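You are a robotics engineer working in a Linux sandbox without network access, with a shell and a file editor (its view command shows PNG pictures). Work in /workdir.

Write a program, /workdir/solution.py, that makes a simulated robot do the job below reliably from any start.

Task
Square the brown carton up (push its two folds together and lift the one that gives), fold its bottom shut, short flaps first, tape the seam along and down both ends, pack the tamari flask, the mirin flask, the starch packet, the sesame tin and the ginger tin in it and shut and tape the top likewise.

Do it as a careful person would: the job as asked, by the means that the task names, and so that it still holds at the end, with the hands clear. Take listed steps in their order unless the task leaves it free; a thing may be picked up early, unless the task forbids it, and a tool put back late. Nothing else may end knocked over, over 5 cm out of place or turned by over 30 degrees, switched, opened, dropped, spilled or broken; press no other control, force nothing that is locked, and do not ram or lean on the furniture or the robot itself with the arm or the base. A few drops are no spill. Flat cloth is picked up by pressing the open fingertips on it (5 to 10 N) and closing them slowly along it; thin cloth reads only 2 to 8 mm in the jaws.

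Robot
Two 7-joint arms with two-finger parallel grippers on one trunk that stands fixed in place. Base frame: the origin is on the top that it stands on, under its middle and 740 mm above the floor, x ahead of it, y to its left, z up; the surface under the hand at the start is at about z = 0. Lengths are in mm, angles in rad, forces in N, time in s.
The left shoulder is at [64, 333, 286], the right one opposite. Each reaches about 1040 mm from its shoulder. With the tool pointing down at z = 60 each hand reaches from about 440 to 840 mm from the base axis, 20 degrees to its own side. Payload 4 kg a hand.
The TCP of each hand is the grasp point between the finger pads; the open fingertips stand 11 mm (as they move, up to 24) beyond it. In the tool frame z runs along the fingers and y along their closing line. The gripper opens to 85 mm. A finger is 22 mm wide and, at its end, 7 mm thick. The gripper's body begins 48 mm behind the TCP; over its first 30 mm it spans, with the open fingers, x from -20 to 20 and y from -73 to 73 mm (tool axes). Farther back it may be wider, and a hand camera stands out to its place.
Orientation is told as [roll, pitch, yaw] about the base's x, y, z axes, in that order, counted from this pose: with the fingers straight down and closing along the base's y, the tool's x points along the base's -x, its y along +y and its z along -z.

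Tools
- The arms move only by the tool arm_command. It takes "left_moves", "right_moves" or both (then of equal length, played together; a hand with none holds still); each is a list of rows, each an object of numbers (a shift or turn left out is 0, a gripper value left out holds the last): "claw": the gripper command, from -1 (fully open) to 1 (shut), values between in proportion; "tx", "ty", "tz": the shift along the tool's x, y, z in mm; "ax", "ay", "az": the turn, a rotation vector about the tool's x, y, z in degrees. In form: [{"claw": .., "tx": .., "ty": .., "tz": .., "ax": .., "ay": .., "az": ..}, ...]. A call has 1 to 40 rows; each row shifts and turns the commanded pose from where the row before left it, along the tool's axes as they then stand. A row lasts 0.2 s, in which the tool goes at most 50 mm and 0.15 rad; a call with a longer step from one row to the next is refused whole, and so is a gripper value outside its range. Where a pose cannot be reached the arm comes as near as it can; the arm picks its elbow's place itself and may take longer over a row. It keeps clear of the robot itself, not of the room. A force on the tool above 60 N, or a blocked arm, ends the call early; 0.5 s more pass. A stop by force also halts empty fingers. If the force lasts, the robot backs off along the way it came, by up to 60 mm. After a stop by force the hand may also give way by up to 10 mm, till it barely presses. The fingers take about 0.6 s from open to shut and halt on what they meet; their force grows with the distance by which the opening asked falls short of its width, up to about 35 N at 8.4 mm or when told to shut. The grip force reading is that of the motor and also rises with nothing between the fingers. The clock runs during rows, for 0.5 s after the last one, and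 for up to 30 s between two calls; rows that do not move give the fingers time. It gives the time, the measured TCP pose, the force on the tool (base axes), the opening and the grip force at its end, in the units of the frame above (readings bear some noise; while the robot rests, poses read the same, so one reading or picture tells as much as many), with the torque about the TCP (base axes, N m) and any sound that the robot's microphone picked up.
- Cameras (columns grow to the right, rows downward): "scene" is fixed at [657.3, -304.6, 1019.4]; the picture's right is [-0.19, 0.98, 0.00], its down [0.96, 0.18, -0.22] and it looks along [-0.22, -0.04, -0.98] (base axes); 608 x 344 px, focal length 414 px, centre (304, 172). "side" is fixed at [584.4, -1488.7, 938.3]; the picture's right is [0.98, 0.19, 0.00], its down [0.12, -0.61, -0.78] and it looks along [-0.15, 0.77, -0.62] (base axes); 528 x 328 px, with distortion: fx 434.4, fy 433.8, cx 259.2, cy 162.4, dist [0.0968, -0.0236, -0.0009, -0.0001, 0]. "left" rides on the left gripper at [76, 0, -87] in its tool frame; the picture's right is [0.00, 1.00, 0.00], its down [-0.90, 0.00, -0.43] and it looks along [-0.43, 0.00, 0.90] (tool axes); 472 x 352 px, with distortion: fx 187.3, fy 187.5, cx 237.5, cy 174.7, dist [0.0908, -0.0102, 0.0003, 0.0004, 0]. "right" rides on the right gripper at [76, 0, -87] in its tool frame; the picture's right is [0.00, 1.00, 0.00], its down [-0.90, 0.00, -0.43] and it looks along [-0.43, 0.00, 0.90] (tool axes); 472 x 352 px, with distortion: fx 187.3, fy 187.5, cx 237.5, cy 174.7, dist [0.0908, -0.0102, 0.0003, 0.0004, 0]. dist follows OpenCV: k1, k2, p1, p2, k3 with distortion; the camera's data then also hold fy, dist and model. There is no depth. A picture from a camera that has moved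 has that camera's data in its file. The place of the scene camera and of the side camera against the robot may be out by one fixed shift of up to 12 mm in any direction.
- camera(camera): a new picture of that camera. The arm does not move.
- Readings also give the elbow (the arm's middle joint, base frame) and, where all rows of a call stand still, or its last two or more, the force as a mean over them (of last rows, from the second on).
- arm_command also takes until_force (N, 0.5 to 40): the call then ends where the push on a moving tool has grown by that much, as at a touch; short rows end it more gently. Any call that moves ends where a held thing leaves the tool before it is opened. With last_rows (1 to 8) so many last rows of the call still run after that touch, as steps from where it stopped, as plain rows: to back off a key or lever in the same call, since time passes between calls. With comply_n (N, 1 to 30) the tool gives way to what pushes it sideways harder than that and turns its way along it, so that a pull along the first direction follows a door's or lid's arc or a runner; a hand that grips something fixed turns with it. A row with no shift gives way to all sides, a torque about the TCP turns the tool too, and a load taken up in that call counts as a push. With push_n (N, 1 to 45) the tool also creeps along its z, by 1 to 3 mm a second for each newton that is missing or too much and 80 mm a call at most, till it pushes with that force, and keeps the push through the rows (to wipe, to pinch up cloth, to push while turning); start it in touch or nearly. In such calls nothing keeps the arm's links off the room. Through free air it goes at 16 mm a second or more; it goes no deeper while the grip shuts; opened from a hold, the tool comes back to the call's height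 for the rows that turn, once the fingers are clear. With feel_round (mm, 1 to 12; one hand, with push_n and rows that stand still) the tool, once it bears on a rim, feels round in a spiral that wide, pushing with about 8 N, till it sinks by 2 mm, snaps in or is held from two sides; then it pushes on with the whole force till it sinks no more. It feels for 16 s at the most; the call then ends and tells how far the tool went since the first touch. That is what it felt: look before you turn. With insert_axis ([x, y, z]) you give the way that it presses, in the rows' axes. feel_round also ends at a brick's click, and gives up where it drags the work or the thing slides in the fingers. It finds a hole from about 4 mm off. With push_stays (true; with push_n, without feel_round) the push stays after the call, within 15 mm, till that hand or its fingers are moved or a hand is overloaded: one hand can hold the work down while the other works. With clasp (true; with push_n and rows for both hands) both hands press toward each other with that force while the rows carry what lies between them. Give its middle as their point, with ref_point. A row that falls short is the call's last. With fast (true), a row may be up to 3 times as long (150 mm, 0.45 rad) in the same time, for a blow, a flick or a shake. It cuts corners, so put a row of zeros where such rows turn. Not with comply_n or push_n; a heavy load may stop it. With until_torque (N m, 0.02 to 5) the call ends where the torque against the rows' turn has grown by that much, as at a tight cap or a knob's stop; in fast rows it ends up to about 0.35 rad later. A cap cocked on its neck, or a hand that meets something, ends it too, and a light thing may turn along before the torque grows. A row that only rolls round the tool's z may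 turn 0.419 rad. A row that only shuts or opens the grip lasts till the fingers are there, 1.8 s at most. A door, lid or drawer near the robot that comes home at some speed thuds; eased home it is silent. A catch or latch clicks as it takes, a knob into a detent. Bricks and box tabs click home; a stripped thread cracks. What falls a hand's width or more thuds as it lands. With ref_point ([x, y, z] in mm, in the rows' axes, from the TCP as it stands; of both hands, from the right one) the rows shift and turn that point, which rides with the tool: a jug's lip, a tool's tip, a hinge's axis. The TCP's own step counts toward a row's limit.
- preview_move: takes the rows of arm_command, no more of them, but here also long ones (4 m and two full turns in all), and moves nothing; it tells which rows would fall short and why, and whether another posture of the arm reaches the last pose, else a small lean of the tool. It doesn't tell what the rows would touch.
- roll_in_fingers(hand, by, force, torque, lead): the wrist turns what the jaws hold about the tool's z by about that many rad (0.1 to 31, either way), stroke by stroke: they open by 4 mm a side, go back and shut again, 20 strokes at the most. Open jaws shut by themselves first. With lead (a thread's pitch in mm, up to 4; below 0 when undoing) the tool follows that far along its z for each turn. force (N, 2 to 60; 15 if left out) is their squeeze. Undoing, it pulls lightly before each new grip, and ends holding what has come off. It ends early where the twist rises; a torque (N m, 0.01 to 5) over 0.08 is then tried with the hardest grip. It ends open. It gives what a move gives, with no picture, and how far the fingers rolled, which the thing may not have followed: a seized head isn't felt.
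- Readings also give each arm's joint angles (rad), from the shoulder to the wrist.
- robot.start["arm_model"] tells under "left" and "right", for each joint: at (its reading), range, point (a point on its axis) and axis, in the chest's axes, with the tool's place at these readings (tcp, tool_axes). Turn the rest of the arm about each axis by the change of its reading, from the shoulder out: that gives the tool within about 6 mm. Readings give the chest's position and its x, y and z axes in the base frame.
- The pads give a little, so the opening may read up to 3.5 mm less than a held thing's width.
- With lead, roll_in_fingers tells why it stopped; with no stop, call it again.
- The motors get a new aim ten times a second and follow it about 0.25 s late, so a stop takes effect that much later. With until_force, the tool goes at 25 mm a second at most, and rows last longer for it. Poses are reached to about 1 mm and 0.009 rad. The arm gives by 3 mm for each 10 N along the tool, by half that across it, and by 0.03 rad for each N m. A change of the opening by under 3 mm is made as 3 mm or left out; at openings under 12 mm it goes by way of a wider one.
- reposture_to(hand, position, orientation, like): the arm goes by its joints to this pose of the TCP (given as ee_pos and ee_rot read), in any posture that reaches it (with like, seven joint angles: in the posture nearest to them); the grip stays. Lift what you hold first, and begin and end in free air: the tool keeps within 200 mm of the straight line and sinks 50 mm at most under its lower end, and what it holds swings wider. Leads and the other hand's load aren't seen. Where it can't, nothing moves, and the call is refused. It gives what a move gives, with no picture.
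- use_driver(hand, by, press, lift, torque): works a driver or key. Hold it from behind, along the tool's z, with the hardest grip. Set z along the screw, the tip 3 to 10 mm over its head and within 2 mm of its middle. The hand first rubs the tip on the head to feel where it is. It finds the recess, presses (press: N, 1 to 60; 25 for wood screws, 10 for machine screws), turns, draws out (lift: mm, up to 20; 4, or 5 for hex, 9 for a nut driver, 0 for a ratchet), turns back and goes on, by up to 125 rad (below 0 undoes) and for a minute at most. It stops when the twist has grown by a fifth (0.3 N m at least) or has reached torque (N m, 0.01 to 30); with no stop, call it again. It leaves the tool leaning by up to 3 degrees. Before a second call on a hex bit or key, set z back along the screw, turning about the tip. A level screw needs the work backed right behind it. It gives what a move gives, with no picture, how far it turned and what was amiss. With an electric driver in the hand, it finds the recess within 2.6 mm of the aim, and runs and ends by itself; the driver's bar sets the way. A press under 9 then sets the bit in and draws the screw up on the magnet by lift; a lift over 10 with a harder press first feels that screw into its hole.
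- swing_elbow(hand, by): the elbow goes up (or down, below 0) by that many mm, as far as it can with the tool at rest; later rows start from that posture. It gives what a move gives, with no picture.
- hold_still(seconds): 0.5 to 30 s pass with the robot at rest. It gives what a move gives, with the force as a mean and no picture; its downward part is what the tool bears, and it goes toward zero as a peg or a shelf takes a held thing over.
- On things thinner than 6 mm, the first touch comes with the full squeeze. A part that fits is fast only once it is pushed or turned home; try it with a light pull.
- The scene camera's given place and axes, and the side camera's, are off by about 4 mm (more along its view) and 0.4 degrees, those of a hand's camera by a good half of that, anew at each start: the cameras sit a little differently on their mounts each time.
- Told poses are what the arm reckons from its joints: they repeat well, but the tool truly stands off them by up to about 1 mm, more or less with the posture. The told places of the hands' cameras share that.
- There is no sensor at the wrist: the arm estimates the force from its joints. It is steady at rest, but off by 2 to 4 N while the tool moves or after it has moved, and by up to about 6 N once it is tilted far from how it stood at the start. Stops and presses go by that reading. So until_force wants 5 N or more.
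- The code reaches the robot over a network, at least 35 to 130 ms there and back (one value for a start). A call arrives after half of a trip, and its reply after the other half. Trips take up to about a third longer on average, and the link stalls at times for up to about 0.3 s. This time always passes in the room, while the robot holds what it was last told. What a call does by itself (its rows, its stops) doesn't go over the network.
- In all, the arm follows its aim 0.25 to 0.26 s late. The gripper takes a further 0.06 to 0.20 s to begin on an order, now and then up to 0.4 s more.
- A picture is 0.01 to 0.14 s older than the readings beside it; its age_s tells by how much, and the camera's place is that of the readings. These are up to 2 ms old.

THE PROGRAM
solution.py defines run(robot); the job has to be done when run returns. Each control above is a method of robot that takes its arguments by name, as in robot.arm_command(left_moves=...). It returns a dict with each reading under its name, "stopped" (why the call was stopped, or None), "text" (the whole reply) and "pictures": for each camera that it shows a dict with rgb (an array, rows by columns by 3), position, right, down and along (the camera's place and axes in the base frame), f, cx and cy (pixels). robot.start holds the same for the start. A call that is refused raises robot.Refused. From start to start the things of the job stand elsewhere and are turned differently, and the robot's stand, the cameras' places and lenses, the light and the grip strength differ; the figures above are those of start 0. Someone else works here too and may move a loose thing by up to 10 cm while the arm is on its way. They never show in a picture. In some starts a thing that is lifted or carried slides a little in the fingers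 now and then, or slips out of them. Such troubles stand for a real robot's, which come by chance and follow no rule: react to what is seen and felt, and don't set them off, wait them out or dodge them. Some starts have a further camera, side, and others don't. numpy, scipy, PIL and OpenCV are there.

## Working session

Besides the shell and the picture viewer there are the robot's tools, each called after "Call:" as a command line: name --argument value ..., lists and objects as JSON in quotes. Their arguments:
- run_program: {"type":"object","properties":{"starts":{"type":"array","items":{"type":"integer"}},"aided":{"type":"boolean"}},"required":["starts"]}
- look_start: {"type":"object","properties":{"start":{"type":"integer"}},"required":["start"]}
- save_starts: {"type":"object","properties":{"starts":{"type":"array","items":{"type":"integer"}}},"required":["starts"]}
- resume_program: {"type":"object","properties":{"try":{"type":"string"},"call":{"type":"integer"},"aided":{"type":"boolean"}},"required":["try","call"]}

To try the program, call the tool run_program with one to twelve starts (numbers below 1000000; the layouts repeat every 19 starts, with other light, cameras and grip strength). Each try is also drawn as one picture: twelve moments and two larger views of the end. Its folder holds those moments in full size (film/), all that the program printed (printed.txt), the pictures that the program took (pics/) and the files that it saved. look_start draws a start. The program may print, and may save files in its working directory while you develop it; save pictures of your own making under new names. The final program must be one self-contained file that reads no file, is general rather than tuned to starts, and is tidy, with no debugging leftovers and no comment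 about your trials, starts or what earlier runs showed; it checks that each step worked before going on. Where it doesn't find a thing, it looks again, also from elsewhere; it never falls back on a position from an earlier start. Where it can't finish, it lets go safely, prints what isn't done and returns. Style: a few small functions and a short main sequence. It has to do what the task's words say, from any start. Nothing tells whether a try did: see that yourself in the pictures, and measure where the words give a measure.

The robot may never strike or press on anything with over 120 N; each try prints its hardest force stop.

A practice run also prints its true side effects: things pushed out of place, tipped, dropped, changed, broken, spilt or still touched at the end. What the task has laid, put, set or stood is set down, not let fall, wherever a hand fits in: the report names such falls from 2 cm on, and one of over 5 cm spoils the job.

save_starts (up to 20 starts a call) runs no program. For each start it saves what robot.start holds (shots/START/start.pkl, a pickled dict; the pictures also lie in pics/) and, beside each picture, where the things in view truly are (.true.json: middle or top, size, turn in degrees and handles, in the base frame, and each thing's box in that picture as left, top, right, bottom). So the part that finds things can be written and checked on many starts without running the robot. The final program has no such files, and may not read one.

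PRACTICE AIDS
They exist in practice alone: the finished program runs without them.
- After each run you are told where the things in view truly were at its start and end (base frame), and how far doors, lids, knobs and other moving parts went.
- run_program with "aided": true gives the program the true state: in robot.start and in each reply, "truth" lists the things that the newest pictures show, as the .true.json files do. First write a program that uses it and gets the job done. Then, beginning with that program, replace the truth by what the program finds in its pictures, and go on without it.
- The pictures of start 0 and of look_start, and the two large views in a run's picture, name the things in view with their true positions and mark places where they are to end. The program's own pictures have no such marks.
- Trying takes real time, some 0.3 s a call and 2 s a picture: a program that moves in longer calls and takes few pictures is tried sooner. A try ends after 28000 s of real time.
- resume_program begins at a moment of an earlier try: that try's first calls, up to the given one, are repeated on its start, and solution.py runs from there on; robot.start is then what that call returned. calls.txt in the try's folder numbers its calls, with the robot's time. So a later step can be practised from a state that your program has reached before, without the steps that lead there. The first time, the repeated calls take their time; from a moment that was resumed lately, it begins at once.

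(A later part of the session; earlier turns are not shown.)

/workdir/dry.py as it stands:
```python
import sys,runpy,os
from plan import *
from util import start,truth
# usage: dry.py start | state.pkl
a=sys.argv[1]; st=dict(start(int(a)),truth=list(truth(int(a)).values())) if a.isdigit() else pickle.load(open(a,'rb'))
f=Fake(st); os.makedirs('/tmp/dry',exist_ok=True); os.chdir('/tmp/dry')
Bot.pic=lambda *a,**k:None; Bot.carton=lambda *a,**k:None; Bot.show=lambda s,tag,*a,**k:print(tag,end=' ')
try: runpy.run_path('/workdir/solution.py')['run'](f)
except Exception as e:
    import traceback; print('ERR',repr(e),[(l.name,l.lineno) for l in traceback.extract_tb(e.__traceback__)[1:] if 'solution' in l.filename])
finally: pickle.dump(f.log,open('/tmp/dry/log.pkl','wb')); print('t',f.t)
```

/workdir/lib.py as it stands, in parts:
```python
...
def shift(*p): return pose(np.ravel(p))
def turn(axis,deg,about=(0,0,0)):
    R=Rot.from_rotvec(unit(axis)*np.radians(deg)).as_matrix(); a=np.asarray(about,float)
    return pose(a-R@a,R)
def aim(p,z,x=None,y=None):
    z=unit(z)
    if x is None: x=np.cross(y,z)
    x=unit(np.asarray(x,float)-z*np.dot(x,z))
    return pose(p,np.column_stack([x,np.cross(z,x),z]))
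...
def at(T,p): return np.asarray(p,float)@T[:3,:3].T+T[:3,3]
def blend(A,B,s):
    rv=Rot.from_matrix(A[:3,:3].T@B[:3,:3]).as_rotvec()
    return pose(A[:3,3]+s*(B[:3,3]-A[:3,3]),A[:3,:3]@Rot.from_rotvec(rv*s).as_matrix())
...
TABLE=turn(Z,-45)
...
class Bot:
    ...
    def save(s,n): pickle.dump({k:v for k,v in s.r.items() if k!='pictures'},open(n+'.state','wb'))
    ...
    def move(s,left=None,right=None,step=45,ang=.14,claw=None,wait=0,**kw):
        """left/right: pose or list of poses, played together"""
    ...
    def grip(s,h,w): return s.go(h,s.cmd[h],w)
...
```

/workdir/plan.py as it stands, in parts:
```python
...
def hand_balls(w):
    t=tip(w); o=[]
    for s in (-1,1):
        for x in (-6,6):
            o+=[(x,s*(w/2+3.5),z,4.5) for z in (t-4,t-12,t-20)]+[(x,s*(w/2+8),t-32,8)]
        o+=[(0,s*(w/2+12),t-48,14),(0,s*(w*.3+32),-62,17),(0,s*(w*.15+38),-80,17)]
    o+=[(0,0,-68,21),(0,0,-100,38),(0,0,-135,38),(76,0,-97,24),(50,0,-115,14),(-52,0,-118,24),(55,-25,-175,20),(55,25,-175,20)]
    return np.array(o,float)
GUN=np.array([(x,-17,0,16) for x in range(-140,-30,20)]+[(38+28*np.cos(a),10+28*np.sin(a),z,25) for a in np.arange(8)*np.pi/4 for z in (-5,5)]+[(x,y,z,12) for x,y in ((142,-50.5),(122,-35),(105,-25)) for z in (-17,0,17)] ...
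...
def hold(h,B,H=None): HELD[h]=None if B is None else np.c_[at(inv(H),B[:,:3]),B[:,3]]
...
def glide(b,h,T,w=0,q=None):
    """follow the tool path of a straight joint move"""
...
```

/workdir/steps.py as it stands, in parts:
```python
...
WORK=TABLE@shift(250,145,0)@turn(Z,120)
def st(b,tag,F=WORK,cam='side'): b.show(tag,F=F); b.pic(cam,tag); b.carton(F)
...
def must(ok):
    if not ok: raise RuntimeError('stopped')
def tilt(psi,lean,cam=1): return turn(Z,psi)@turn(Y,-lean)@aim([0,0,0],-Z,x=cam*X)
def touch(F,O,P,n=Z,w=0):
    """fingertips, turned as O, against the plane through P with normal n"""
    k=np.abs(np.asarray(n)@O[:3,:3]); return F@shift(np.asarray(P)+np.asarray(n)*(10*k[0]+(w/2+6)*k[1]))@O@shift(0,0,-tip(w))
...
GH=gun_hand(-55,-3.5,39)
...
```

```bash
cd /workdir; python - <<'EOF'
s=open('plan.py').read()
s=s.replace("o+=[(0,s*(w/2+12),t-48,14),(0,s*(w*.3+32),-62,17),(0,s*(w*.15+38),-80,17)]","o+=[(0,s*(w/2+12),t-48,14),(0,s*(w*.2+40),-58,16),(0,s*(w*.12+46),-74,17)]")
open('plan.py','w').write(s)
EOF
cat >> steps.py <<'EOF'
def stow_gun(b):
    G=TABLE@shift(965,26,29)@turn(Z,90); up=TABLE@shift(800,-20,200)@turn(Z,90)@GH
    M=blend(b.cmd[R],up,.4); M[:3,3]=at(TABLE,[520,40,330])
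    b.go(R,[M,up,shift(0,0,25)@G@GH]); must(b.go(R,G@GH,step=5)); b.grip(R,55); hold(R,None); b.go(R,[G@GH@shift(0,0,-70),TABLE@aim([800,-60,250],[.3,.3,-1],x=[.4,1,0])])
def flip(b,F,sq=4):
    OL=tilt(245,30,-1)
    def P(z,phi,off):
        O=turn(Y,phi)@tilt(90,22,-1)
        return touch(F,OL,[0,74+off,z],Y),touch(F,O,[0,-74-off,z],-Y,50)
    def go(*k,**kw): l,r=zip(*[P(*a) for a in k]); must(b.move(list(l),list(r),**kw))
    l,r=P(119,-70,25); glide(b,L,shift(0,0,90)@l); b.grip(L,0); glide(b,R,shift(0,0,110)@r,50); b.grip(R,50)
    for z0,z1 in ((119,104),(104,50)):
        go((z0,-70,20)); go((z0,-70,-sq),step=4,wait=2); st(b,f'clasp{z0}',F)
        go((z0+20,-70,-sq),(165,-60,-sq),*[(172,p,-sq) for p in range(-50,11,10)],(150,20,-sq),(z1+10,20,-sq),step=20); st(b,f'air{z0}',F)
        go((z1,20,-sq),step=4,wait=1); go((z1,20,20),step=10)
        if z1>60: go(*[(z1,p,20) for p in range(10,-71,-20)])
    go((200,20,30)); st(b,'flipped',F)
EOF
cat > solution.py <<'EOF'
import sys; sys.path.insert(0,'/workdir')
from steps import *
def run(robot):
    b=Bot(robot); F=WORK@shift(-36,10,0)@turn(Z,3); hold(R,GUN,GH)
    stow_gun(b); b.go(L,shift(0,0,80)@b.cmd[L],85); flip(b,F); b.save('end')
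EOF
python dry.py runs/048_start3/end.state
```

```text
   ! 0 r.joint 5 [-1.3, 0.81, -1.5, 1.62, -0.05, 1.99, -0.22]; r.leaflet 20; r.table 24
   ! 1 r.leaflet 20; r.table -1
   ! 2 r.leaflet 20; r.table -1
   ! 5 l.mast -0
   ! 6 l.mast -0
   glide right want [-0.28, 0.65, 0.0, 2.07, -1.01, 1.46, 1.07] got [-1.05, 1.33, -1.46, 2.05, 0.09, 0.78, -0.17]
   ! 9 l.mast -7; r.leaflet 13
   ! 10 l.mast -4; r.leaflet 14
clasp119    ! 11 l.mast 12; r.leaflet2 11
air119    ! 12 l.mast 8; r.leaflet2 11
   ! 13 l.mast -13; r.leaflet 18; r.leaflet2 -13
   ! 14 l.mast -13; r.leaflet 5; r.leaflet2 -11; r.goods 24
   ! 15 l.mast -13; r.leaflet 12; r.goods 24
   ! 16 l.mast -10; r.leaflet 14; r.goods 24
clasp104    ! 17 l.mast -2; r.leaflet2 11; r.leaflet 9
air104    ! 18 l.mast -2; r.leaflet 9; r.leaflet2 11
   ! 19 l.mast -24; r.leaflet -11; r.leaflet2 -13; r.goods 15; l.joint 25 [1.65, 0.57, -0.04, 2.28, 1.57, 0.46, 0.6]
   ! 20 l.mast -23; r.leaflet 1; r.leaflet2 -16
flipped t 45.300000000000075
```

```bash
cd /workdir; ls; cat lib.py; cat steps.py; cat solution.py
```

```text
__pycache__
dry.py
lib.py
mont.py
pics
plan.py
runs
shots
solution.py
start0
steps.py
t1.py
t2.py
util.py
v
"""development helpers"""
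import numpy as np, cv2, time, pickle, os
from scipy.spatial.transform import Rotation as Rot
np.set_printoptions(precision=1,suppress=True,linewidth=200)
R0=np.diag([-1.,1,-1]); X,Y,Z=np.eye(3)
HANDS=('left','right')
def unit(v): v=np.asarray(v,float); return v/np.linalg.norm(v)
def pose(p,R=np.eye(3)):
    T=np.eye(4); T[:3,:3]=R; T[:3,3]=p; return T
def shift(*p): return pose(np.ravel(p))
def turn(axis,deg,about=(0,0,0)):
    R=Rot.from_rotvec(unit(axis)*np.radians(deg)).as_matrix(); a=np.asarray(about,float)
    return pose(a-R@a,R)
def aim(p,z,x=None,y=None):
    z=unit(z)
    if x is None: x=np.cross(y,z)
    x=unit(np.asarray(x,float)-z*np.dot(x,z))
    return pose(p,np.column_stack([x,np.cross(z,x),z]))
inv=np.linalg.inv
def at(T,p): return np.asarray(p,float)@T[:3,:3].T+T[:3,3]
def blend(A,B,s):
    rv=Rot.from_matrix(A[:3,:3].T@B[:3,:3]).as_rotvec()
    return pose(A[:3,3]+s*(B[:3,3]-A[:3,3]),A[:3,:3]@Rot.from_rotvec(rv*s).as_matrix())
def gap(A,B): return np.linalg.norm(A[:3,3]-B[:3,3]), Rot.from_matrix(A[:3,:3].T@B[:3,:3]).magnitude()
def claw_for(w): return float(np.clip(1-2*w/85,-1,1))
TABLE=turn(Z,-45)

class Arm:
    def __init__(s,m,chest=(0,0,286)):
        s.q0=np.array(m['at']); s.rng=np.array(m['range']); s.pt=np.array(m['point'])+chest; s.ax=np.array([unit(a) for a in m['axis']])
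        s.T0=aim(np.array(m['tcp'])+chest,m['tool_axes'][2],m['tool_axes'][0])
        s.K=[np.array([[0,-a[2],a[1]],[a[2],0,-a[0]],[-a[1],a[0],0]]) for a in s.ax]
    def fk(s,q):
        R=np.eye(3); t=np.zeros(3); P=[];A=[]
        for i in range(7):
            P.append(R@s.pt[i]+t); A.append(R@s.ax[i]); d=q[i]-s.q0[i]; K=s.K[i]
            Ri=np.eye(3)+np.sin(d)*K+(1-np.cos(d))*K@K
            t=t+R@(s.pt[i]-Ri@s.pt[i]); R=R@Ri
        return pose(t,R)@s.T0,np.array(P),np.array(A)
    def ik(s,T,q,n=60,rest=None):
        q=np.array(q,float)
        for _ in range(n):
            F,P,A=s.fk(q)
            e=np.r_[(T[:3,3]-F[:3,3])/300,Rot.from_matrix(T[:3,:3]@F[:3,:3].T).as_rotvec()]
            if np.abs(e).max()<1e-3: return q,True
            J=np.vstack([np.cross(A,F[:3,3]-P).T/300,A.T])
            free=np.ones(7)
            for k in range(2):
                Jw=J*free
                d=Jw.T@np.linalg.solve(Jw@Jw.T+1e-3*np.eye(6),e)
                d*=min(1,.4/np.abs(d).max())
                hit=((q+d<s.rng[:,0]+.03)&(d<0))|((q+d>s.rng[:,1]-.03)&(d>0))
                if not hit.any(): break
                free=free*~hit
            q=np.clip(q+d,s.rng[:,0]+.03,s.rng[:,1]-.03)
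        return q,False

class Bot:
    def __init__(s,robot):
        s.robot=robot; s.r=robot.start; s.truth={}; s.note(robot.start)
        s.cmd={h:s.tool(h) for h in HANDS}; s.real=type(robot).__name__!='Fake'
        if s.real: s.save('start')
        m=robot.start.get('arm_model') or pickle.load(open('/workdir/shots/0/start.pkl','rb'))['arm_model']
        s.arm={h:Arm(m[h]) for h in HANDS}
    def save(s,n): pickle.dump({k:v for k,v in s.r.items() if k!='pictures'},open(n+'.state','wb'))
    def note(s,r):
        for t in r.get('truth',[]): s.truth[t['name']]=t
        s.fresh={t['name'] for t in r.get('truth',[])}
    def tool(s,h): return pose(s.r[h+'_ee_pos'],Rot.from_euler('xyz',s.r[h+'_ee_rot']).as_matrix()@R0)
    def q(s,h): return np.array(s.r[h+'_joint angles'])
    def force(s,h): return np.array(s.r[h+'_force'])
    def width(s,h): return s.r[h+'_gripper_width']
    def show(s,tag,hands=HANDS,F=np.eye(4)):
        o=f"[{s.r['t']:.0f}] {tag}:"
        for h in hands:
            d,a=gap(s.tool(h),s.cmd[h])
            o+=f" {h[0].upper()} p{at(inv(F),s.tool(h)[:3,3])} e{d:.1f}/{np.degrees(a):.1f} F{s.force(h)@F[:3,:3]} w{s.width(h):.1f}"
        extra=[l for l in s.r['text'].split('\n') if not l.startswith(('t:','heard','left_','right_','chest','left joints','right joints'))]
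        print(o,*[e[:130] for e in extra if 'so far' not in e])
    def move(s,left=None,right=None,step=45,ang=.14,claw=None,wait=0,**kw):
        """left/right: pose or list of poses, played together"""
        paths={h:(p if isinstance(p,list) else [p]) for h,p in zip(HANDS,(left,right)) if p is not None}
        n=max(len(p) for p in paths.values())
        for p in paths.values(): p+= [p[-1]]*(n-len(p))
        seq={h:[s.cmd[h]] for h in paths}
        for i in range(n):
            k=1
            for h in paths:
                d,a=gap(seq[h][-1],paths[h][i]); k=max(k,int(np.ceil(d/step)),int(np.ceil(a/ang)))
            for h in paths:
                A=seq[h][-1]; seq[h]+=[blend(A,paths[h][i],(j+1)/k) for j in range(k)]
        for h in seq: seq[h]+=[seq[h][-1]]*wait
        N=len(seq[h])-1
        for a in range(0,N,40):
            b=min(N,a+40); args={}
            for h in seq:
                rows=[]
                for A,B in zip(seq[h][a:b],seq[h][a+1:b+1]):
                    D=inv(A)@B; v=np.r_[D[:3,3],np.degrees(Rot.from_matrix(D[:3,:3]).as_rotvec())]
                    rows.append(dict(zip(('tx','ty','tz','ax','ay','az'),map(float,v))))
                if claw and h in claw: rows[0]['claw']=claw_for(claw[h])
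                args[h+'_moves']=rows
            q0={h:s.q(h) for h in seq}; s.r=s.robot.arm_command(**args,**kw); s.note(s.r)
            for l in s.r['text'].split('\n'):
                if l.startswith('heard'): print('      ',l)
            if s.real:
                with open('paths.log','ab') as f: pickle.dump([(h,q0[h],seq[h][a:b+1],s.q(h)) for h in seq],f)
            for h in seq: s.cmd[h]=seq[h][b]
            if s.r['stopped'] or any(k in kw for k in ('push_n','comply_n')):
                for h in (HANDS if s.r['stopped'] else seq): s.cmd[h]=s.tool(h)
            if s.r['stopped'] and 'blocked' in s.r['stopped']: s.show('BLOCKED'); raise RuntimeError('blocked')
            if s.r['stopped'] and 'left the tool' in s.r['stopped'] and not any(s.width(h)>15 and s.r[h+'_grip_force']>10 for h in seq):
                print('   (left the tool)'); return s.move(**{h:seq[h][-1] for h in seq},step=step,ang=ang,**kw)
            if s.r['stopped']: return False
            if 'out of reach' in s.r['text']:
                for h in seq: s.cmd[h]=s.tool(h)
                s.show('SHORT'); print([s.q(h).round(2).tolist() for h in seq]); raise RuntimeError('short')
        return True
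    def go(s,h,T,w=None,**kw): return s.move(**{h:T},claw=None if w is None else {h:w},**kw)
    def grip(s,h,w): return s.go(h,s.cmd[h],w)
    def repose(s,h,T,like=None):
        kw={} if like is None else {'like':[float(a) for a in like]}
        s.r=s.robot.reposture_to(hand=h,position=[float(a) for a in T[:3,3]],orientation=[float(a) for a in Rot.from_matrix(T[:3,:3]@R0).as_euler('xyz')],**kw)
        s.cmd[h]=T if not s.r['stopped'] else s.tool(h)
    def pic(s,c,name=None):
        r=s.robot.camera(camera=c); s.note(r); p=r['pictures'][c]
        if name: cv2.imwrite(name+'.png',p['rgb'][:,:,::-1]); pickle.dump(p,open(name+'.pkl','wb'))
        return p
    def carton(s,F=np.eye(4)):
        c=s.truth.get('brown carton',{}); 
        print('   carton',at(inv(F),c.get('centre',[0,0,0])),c.get('size'),'yaw',c.get('yaw'),'tilt',c.get('tilt'),'' if 'brown carton' in s.fresh else 'STALE',
              ' '.join(''.join(w[0] for w in n.split()[2:])+'=%.0f'%t['now'] for n,t in sorted(s.truth.items()) if 'now' in t and 'carton' in n and n in s.fresh))
    def posture(s,h,T,q7=None):
        """elbow-up posture for a pose, by IK from a few seeds"""
        A=s.arm[h]; d=T[:3,3]-300*T[:3,2]-A.pt[1]; head=np.arctan2(d[1],d[0])
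        best=None
        for q5 in (0,1.5,-1.5):
          for q6 in (1.2,-1.):
            for k in ((-2,0,2) if q7 is None else (q7,)):
                q,ok=A.ik(T,[head*(1 if h=='right' else -1),.6,0,1.4,q5,q6,k])
                c=abs(q[2])*2+abs(q[4])*.5+abs(q[6])*.2
                if ok and (best is None or c<best[0]): best=(c,q)
        return None if best is None else best[1]
    def to(s,h,T,q7=None):
        q=s.posture(h,T,q7); s.repose(h,T,q); s.show('repose',[h]); print('    want',None if q is None else q.round(2).tolist(),'got',s.q(h).round(2).tolist())
CAM=pose([76,0,-87],np.array([[0,1,0],[-.902,0,-.431],[-.431,0,.902]]).T)
def look(eye,target,down):
    """tool pose that puts the hand camera at eye, looking at target, picture's down near 'down'"""
    return aim(eye,np.array(target,float)-eye,y=down)@inv(CAM)
def tip(w): return 24-57*(1-np.sqrt(1-((w/2-5)/57)**2))
def flat_frame(b):
    c=b.truth['brown carton inside']
    return pose([*c['top'][:2],0])@turn(Z,c['yaw'])@shift(70,42,0)
ROLLER=np.array([142.,-50.5,0])
def gun_at(F,x,z,alpha):
    """gun pose: roller centre at (x,0,z) of F, nose toward F's +x, handle raised by alpha"""
    return F@shift(x,0,z)@turn(Y,alpha)@aim([0,0,0],-Y,x=X)@shift(-ROLLER)
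def gun_hand(x,z,a): return shift(x,-17,z)@turn(Y,-a)@aim([0,0,0],-Z,x=X)
def gun_in_hand(b,h='right'):
    if not b.real: return gun_hand(-55,0,43)
    b.pic(h); t=b.truth['red tape gun']; c,k=at(inv(b.tool(h)),[t['centre'],t['handles'][0]])
    d=c-k; a=np.degrees(np.arctan2(d[2],d[0])); H=gun_hand(0,0,a); e=-at(H,c)
    print('in hand',e,'angle %.1f'%a,'d',d); return gun_hand(e[0],e[2],a)
def true_frame(b):
    """front wall's middle; x toward the right wall, y toward the top flaps, z inward"""
    t=b.truth; y=-unit(t['brown carton left wall']['axis'] if 'brown carton left wall' in b.fresh else t['brown carton back wall']['axis'])
    for n,s in (('front top',1),('front bottom',-1),('back bottom',1),('back top',-1)):
        if f'brown carton {n} flap' in b.fresh: x=s*unit(t[f'brown carton {n} flap']['axis']); break
    return aim(t['brown carton']['centre'],np.cross(x,y),x=x)
def panels(K,th):
    """frames of the four walls (middle of the board; y toward the top flaps, z inward) of a tube with middle K"""
    d=70*np.array([np.cos(np.radians(th)),0,np.sin(np.radians(th))])
    return {n:K@shift(p)@turn(Y,-a)@shift(0,0,-2) for n,p,a in (('front',-d,0),('right',100*X,th),('back',d,180),('left',-100*X,180+th))}
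def flap(W,ang,long=True,end=-1):
    """frame on a flap's hinge: y along the flap, z inward"""
    return W@turn(Z,0 if end>0 else 180)@shift(0,48 if long else 44,0)@turn(X,ang)
from plan import *
L,R=HANDS
def upright(F): return F@shift(0,0,121)@turn(Z,180)@turn(X,-90)
OPEN=TABLE@shift(230,225,0)@turn(Z,105)
WORK=TABLE@shift(250,145,0)@turn(Z,120)
def st(b,tag,F=WORK,cam='side'): b.show(tag,F=F); b.pic(cam,tag); b.carton(F)
def raise_flap(b):
    C=flat_frame(b)
    def straddle(a,w,press): return C@shift(60,-40,13-press)@turn(X,-a)@aim([0,-w/2,tip(w)],-Z,x=X)
    T=straddle(-5,85,0)
    goto(b,R,shift(0,0,100)@T); b.go(R,[shift(0,0,5)@T,straddle(-5,85,6)],step=20)
    b.go(R,straddle(-5,78,6),74,wait=2)
    for a,w in ((25,72),(45,70),(62,66)): b.go(R,[blend(b.cmd[R],straddle(a,w+4,6),.5),straddle(a,w+4,6)],w,ang=.07)
    b.go(R,straddle(62,85,0),85,wait=3)
    b.go(R,[b.cmd[R]@shift(0,0,-40),shift(0,0,100)@b.cmd[R]@shift(0,0,-40)]); b.pic('side')
back=lambda F,th: pinch(flap(panels(upright(F),th)['back'],-28),0,55)
front=lambda F,th,a=-3: pinch(flap(panels(upright(F),th)['front'],a),-70,55)
def carry(b):
    K=flat_frame(b)@shift(0,0,6.5)
    G=pinch(flap(panels(K,2)['back'],-30),0,55)
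    glide(b,R,shift(0,0,60)@G@shift(0,0,-60)); b.go(R,G@shift(0,0,-60),24); b.go(R,G,step=15); b.grip(R,0)
    hold(R,FLAT,inv(K)@G); b.go(R,shift(0,0,250)@G)
    glide(b,L,TABLE@aim([80,240,400],-Z,x=Y))
    V=lambda u,v,y: TABLE@shift(u,v,310)@turn(Z,y)@aim([0,0,0],-Z,x=X)
    b.go(R,[V(680,-120,-10),V(490,20,-35),V(330,150,-65),shift(0,0,60)@back(OPEN,2)]); b.go(R,back(OPEN,2),step=20); hold(R,None)
def square(b):
    b.grip(L,20); glide(b,L,shift(0,0,60)@front(OPEN,2,0),20); b.go(L,front(OPEN,2,0),step=15); b.grip(L,0)
    ts=np.linspace(2,135,20); b.move([front(OPEN,t) for t in ts],[back(OPEN,t) for t in ts],step=10,wait=10)
    overbent(b)
def overbent(b):
    ts=np.linspace(135,90,8); b.move([front(OPEN,t) for t in ts],[back(OPEN,t) for t in ts],step=10)
    Fs=[shift(0,0,4*np.sin(s*np.pi))@blend(OPEN,WORK,s) for s in np.linspace(0,1,6)]
    b.move([front(F,90) for F in Fs],[back(F,90) for F in Fs],step=10)
    b.move(b.cmd[L],b.cmd[R],claw={L:20,R:20},wait=2); b.move(b.cmd[L]@shift(0,0,-70),b.cmd[R]@shift(0,0,-70),step=20)
def poke(F,x,y,z,spin,lx=0,ly=0,w=0):
    """fingertips at x,y,z; wrist leaning toward +x and +y by lx, ly"""
    return F@aim([x,y,z],[-np.tan(np.radians(lx)),-np.tan(np.radians(ly)),-1],x=[np.cos(np.radians(spin)),np.sin(np.radians(spin)),0])@shift(0,0,-tip(w))
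def short_flaps(b,F,z0):
    path=((-28,95,0),(-28,52,0),(10,50,.3),(35,32,.7),(50,5,1),(52,-36,1))
    Lp=[poke(F,102-i,0,z0+z,0,25*k) for i,z,k in path]; Rp=[poke(F,i-102,0,z0+z,180,-8*k,-20*k) for i,z,k in path]
    b.move(shift(0,0,10)@b.cmd[L],shift(0,0,10)@b.cmd[R],claw={L:0,R:0})
    b.move(Lp[0],Rp[0]); st(b,'ready')
    b.move(Lp[1:5],Rp[1:5],step=12,wait=2); st(b,'flat')
    b.move(Lp[5],Rp[5],step=8,wait=10); st(b,'deep')
    b.move([Lp[4],shift(0,0,100)@Lp[4]],[Rp[4],shift(0,0,100)@Rp[4]],step=20); st(b,'short')
def press(F,x,y,z,psi,lean,w,cam=1):
    """lowest edge of the fingertips at x,y,z; wrist leaning away from heading psi"""
    return F@shift(x,y,z)@turn(Z,psi)@turn(Y,-lean)@aim([10*np.sign(lean),0,tip(w)],-Z,x=cam*X)
def must(ok):
    if not ok: raise RuntimeError('stopped')
def tilt(psi,lean,cam=1): return turn(Z,psi)@turn(Y,-lean)@aim([0,0,0],-Z,x=cam*X)
def touch(F,O,P,n=Z,w=0):
    """fingertips, turned as O, against the plane through P with normal n"""
    k=np.abs(np.asarray(n)@O[:3,:3]); return F@shift(np.asarray(P)+np.asarray(n)*(10*k[0]+(w/2+6)*k[1]))@O@shift(0,0,-tip(w))
def onflap(F,O,side,z0,x,a,r,off=0):
    s,c=np.sin(np.radians(a)),np.cos(np.radians(a)); n=np.array([0,side*c,s])
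    return touch(F,O,np.array([x,side*(72-r*s),z0+r*c])+(2+off)*n,n)
def long_flaps(b,F,z0,a0=-29):
    OL=tilt(245,35,-1); OH=tilt(300,25,-1); OR=tilt(40,35,1)
    Rh=lambda z: touch(F,tilt(90,18),[0,-35-max(0,z-20)*.4,z0+z],w=85)
    b.move(shift(F[:3,1]*60)@b.cmd[L],shift(F[:3,1]*-80)@b.cmd[R],claw={R:85}); glide(b,L,onflap(F,OL,1,z0,0,0,110,20)); glide(b,R,Rh(90),85)
    must(b.move([onflap(F,OL,1,z0,0,0,62,15)]*2,[Rh(25),Rh(-28)],step=20)); st(b,'l0')
    must(b.go(L,[onflap(F,OL,1,z0,0,a,62-a/4) for a in range(0,31,10)],step=8,wait=2)); st(b,'l1')
    must(b.go(L,[onflap(F,OL,1,z0,0,a,62-a/4) for a in range(40,91,10)],step=12,wait=2)); st(b,'l2')
    must(b.go(R,[Rh(20),Rh(90)],step=20)); b.go(R,onflap(F,OR,-1,z0,20,a0,120,40),0)
    must(b.go(L,[onflap(F,blend(OL,OH,s),1,z0,-40*s,90,40) for s in (.25,.5,.75,1)]+[onflap(F,OH,1,z0,-40,90,40,-6)],step=8,wait=2)); st(b,'l3')
    must(b.go(R,[onflap(F,OR,-1,z0,20,a0,55,15)]+[onflap(F,OR,-1,z0,20,a,52-a/20) for a in np.linspace(a0,90,12)]+[onflap(F,OR,-1,z0,35,90,47,-3)],step=12,wait=2)); st(b,'l4')
    b.go(L,touch(F,OH,[-55,0,z0+2],w=65),65,step=8,wait=2); st(b,'l5')
    b.go(L,touch(F,OH,[-55,0,z0-3],w=65),step=8,wait=2); b.go(R,touch(F,OR,[40,-45,z0+80])); st(b,'l6')
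GH=gun_hand(-55,-3.5,39)
def fetch_gun(b):
    b.go(R,[shift(TABLE[:3,:3]@[100,-30,50])@b.cmd[R],TABLE@aim([450,60,330],-Z,x=[1,1,0])],55)
    glide(b,R,TABLE@aim([880,-60,230],[.4,.3,-1],x=[.4,1,0]),55); b.pic(R,'gun')
    t=dict(centre=at(TABLE,[965,26,29]),yaw=45)
    G=pose(t['centre'])@turn(Z,t['yaw']); print(tab(G[:3,3]),t['yaw'])
    b.go(R,G@GH@shift(0,0,-60)); must(b.go(R,G@GH,step=10)); b.show('at',[R]); b.grip(R,0); b.show('held',[R]); hold(R,GUN,GH)
    b.go(R,shift(0,0,20)@G@GH,step=10); b.go(R,[TABLE@shift(800,-20,200)@turn(Z,90)@GH])
    b.pic(R,'inhand'); print([(n,b.truth[n]) for n in b.fresh if 'tape' in n]); return GH
def to_tape(b,F,top,H):
    A=b.cmd[R]; B=gun_at(F,125,top+60,80)@H
    M=blend(A,B,.7); M[:3,3]=at(TABLE,[420,120,380])
    b.go(R,[M,B])
class Roll:
    def __init__(s,b,F,top,H,now): s.b,s.F,s.top,s.H,s.now=b,F,top,H,np.array(now,float)
    def __call__(s,*p,step=5,**kw):
        path=[]
        for k in p:
            k=np.array(k,float); d=k-s.now; n=int(max(np.hypot(*d[:2])/step,abs(d[2])/2))+1
            path+=[gun_at(s.F,x,s.top+z,a)@s.H for x,z,a in (s.now+d*(i+1)/n for i in range(n))]; s.now=k
        must(s.b.go(R,path,**kw))
    def say(s,tag=''):
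        b=s.b; G=inv(s.F)@b.tool(R)@inv(s.H)
        print(f"   {tag} cmd{s.now} roller{at(G,ROLLER)-[0,0,s.top]} F{b.force(R)@s.F[:3,:3]} My{np.array(b.r['right_wrist_torque'])@s.F[:3,1]:.2f} w{b.width(R):.1f} L{b.force(L)@s.F[:3,:3]}")
def stow_gun(b):
    G=TABLE@shift(965,26,29)@turn(Z,90); up=TABLE@shift(800,-20,200)@turn(Z,90)@GH
    M=blend(b.cmd[R],up,.4); M[:3,3]=at(TABLE,[520,40,330])
    b.go(R,[M,up,shift(0,0,25)@G@GH]); must(b.go(R,G@GH,step=5)); b.grip(R,55); hold(R,None); b.go(R,[G@GH@shift(0,0,-70),TABLE@aim([800,-60,250],[.3,.3,-1],x=[.4,1,0])])
def flip(b,F,sq=4):
    OL=tilt(245,30,-1)
    def P(z,phi,off):
        O=turn(Y,phi)@tilt(90,22,-1)
        return touch(F,OL,[0,74+off,z],Y),touch(F,O,[0,-74-off,z],-Y,50)
    def go(*k,**kw): l,r=zip(*[P(*a) for a in k]); must(b.move(list(l),list(r),**kw))
    l,r=P(119,-70,25); glide(b,L,shift(0,0,90)@l); b.grip(L,0); glide(b,R,shift(0,0,110)@r,50); b.grip(R,50)
    for z0,z1 in ((119,104),(104,50)):
        go((z0,-70,20)); go((z0,-70,-sq),step=4,wait=2); st(b,f'clasp{z0}',F)
        go((z0+20,-70,-sq),(165,-60,-sq),*[(172,p,-sq) for p in range(-50,11,10)],(150,20,-sq),(z1+10,20,-sq),step=20); st(b,f'air{z0}',F)
        go((z1,20,-sq),step=4,wait=1); go((z1,20,20),step=10)
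        if z1>60: go(*[(z1,p,20) for p in range(10,-71,-20)])
    go((200,20,30)); st(b,'flipped',F)
import sys; sys.path.insert(0,'/workdir')
from steps import *
def run(robot):
    b=Bot(robot); F=WORK@shift(-36,10,0)@turn(Z,3); hold(R,GUN,GH)
    stow_gun(b); b.go(L,shift(0,0,80)@b.cmd[L],85); flip(b,F); b.save('end')
```

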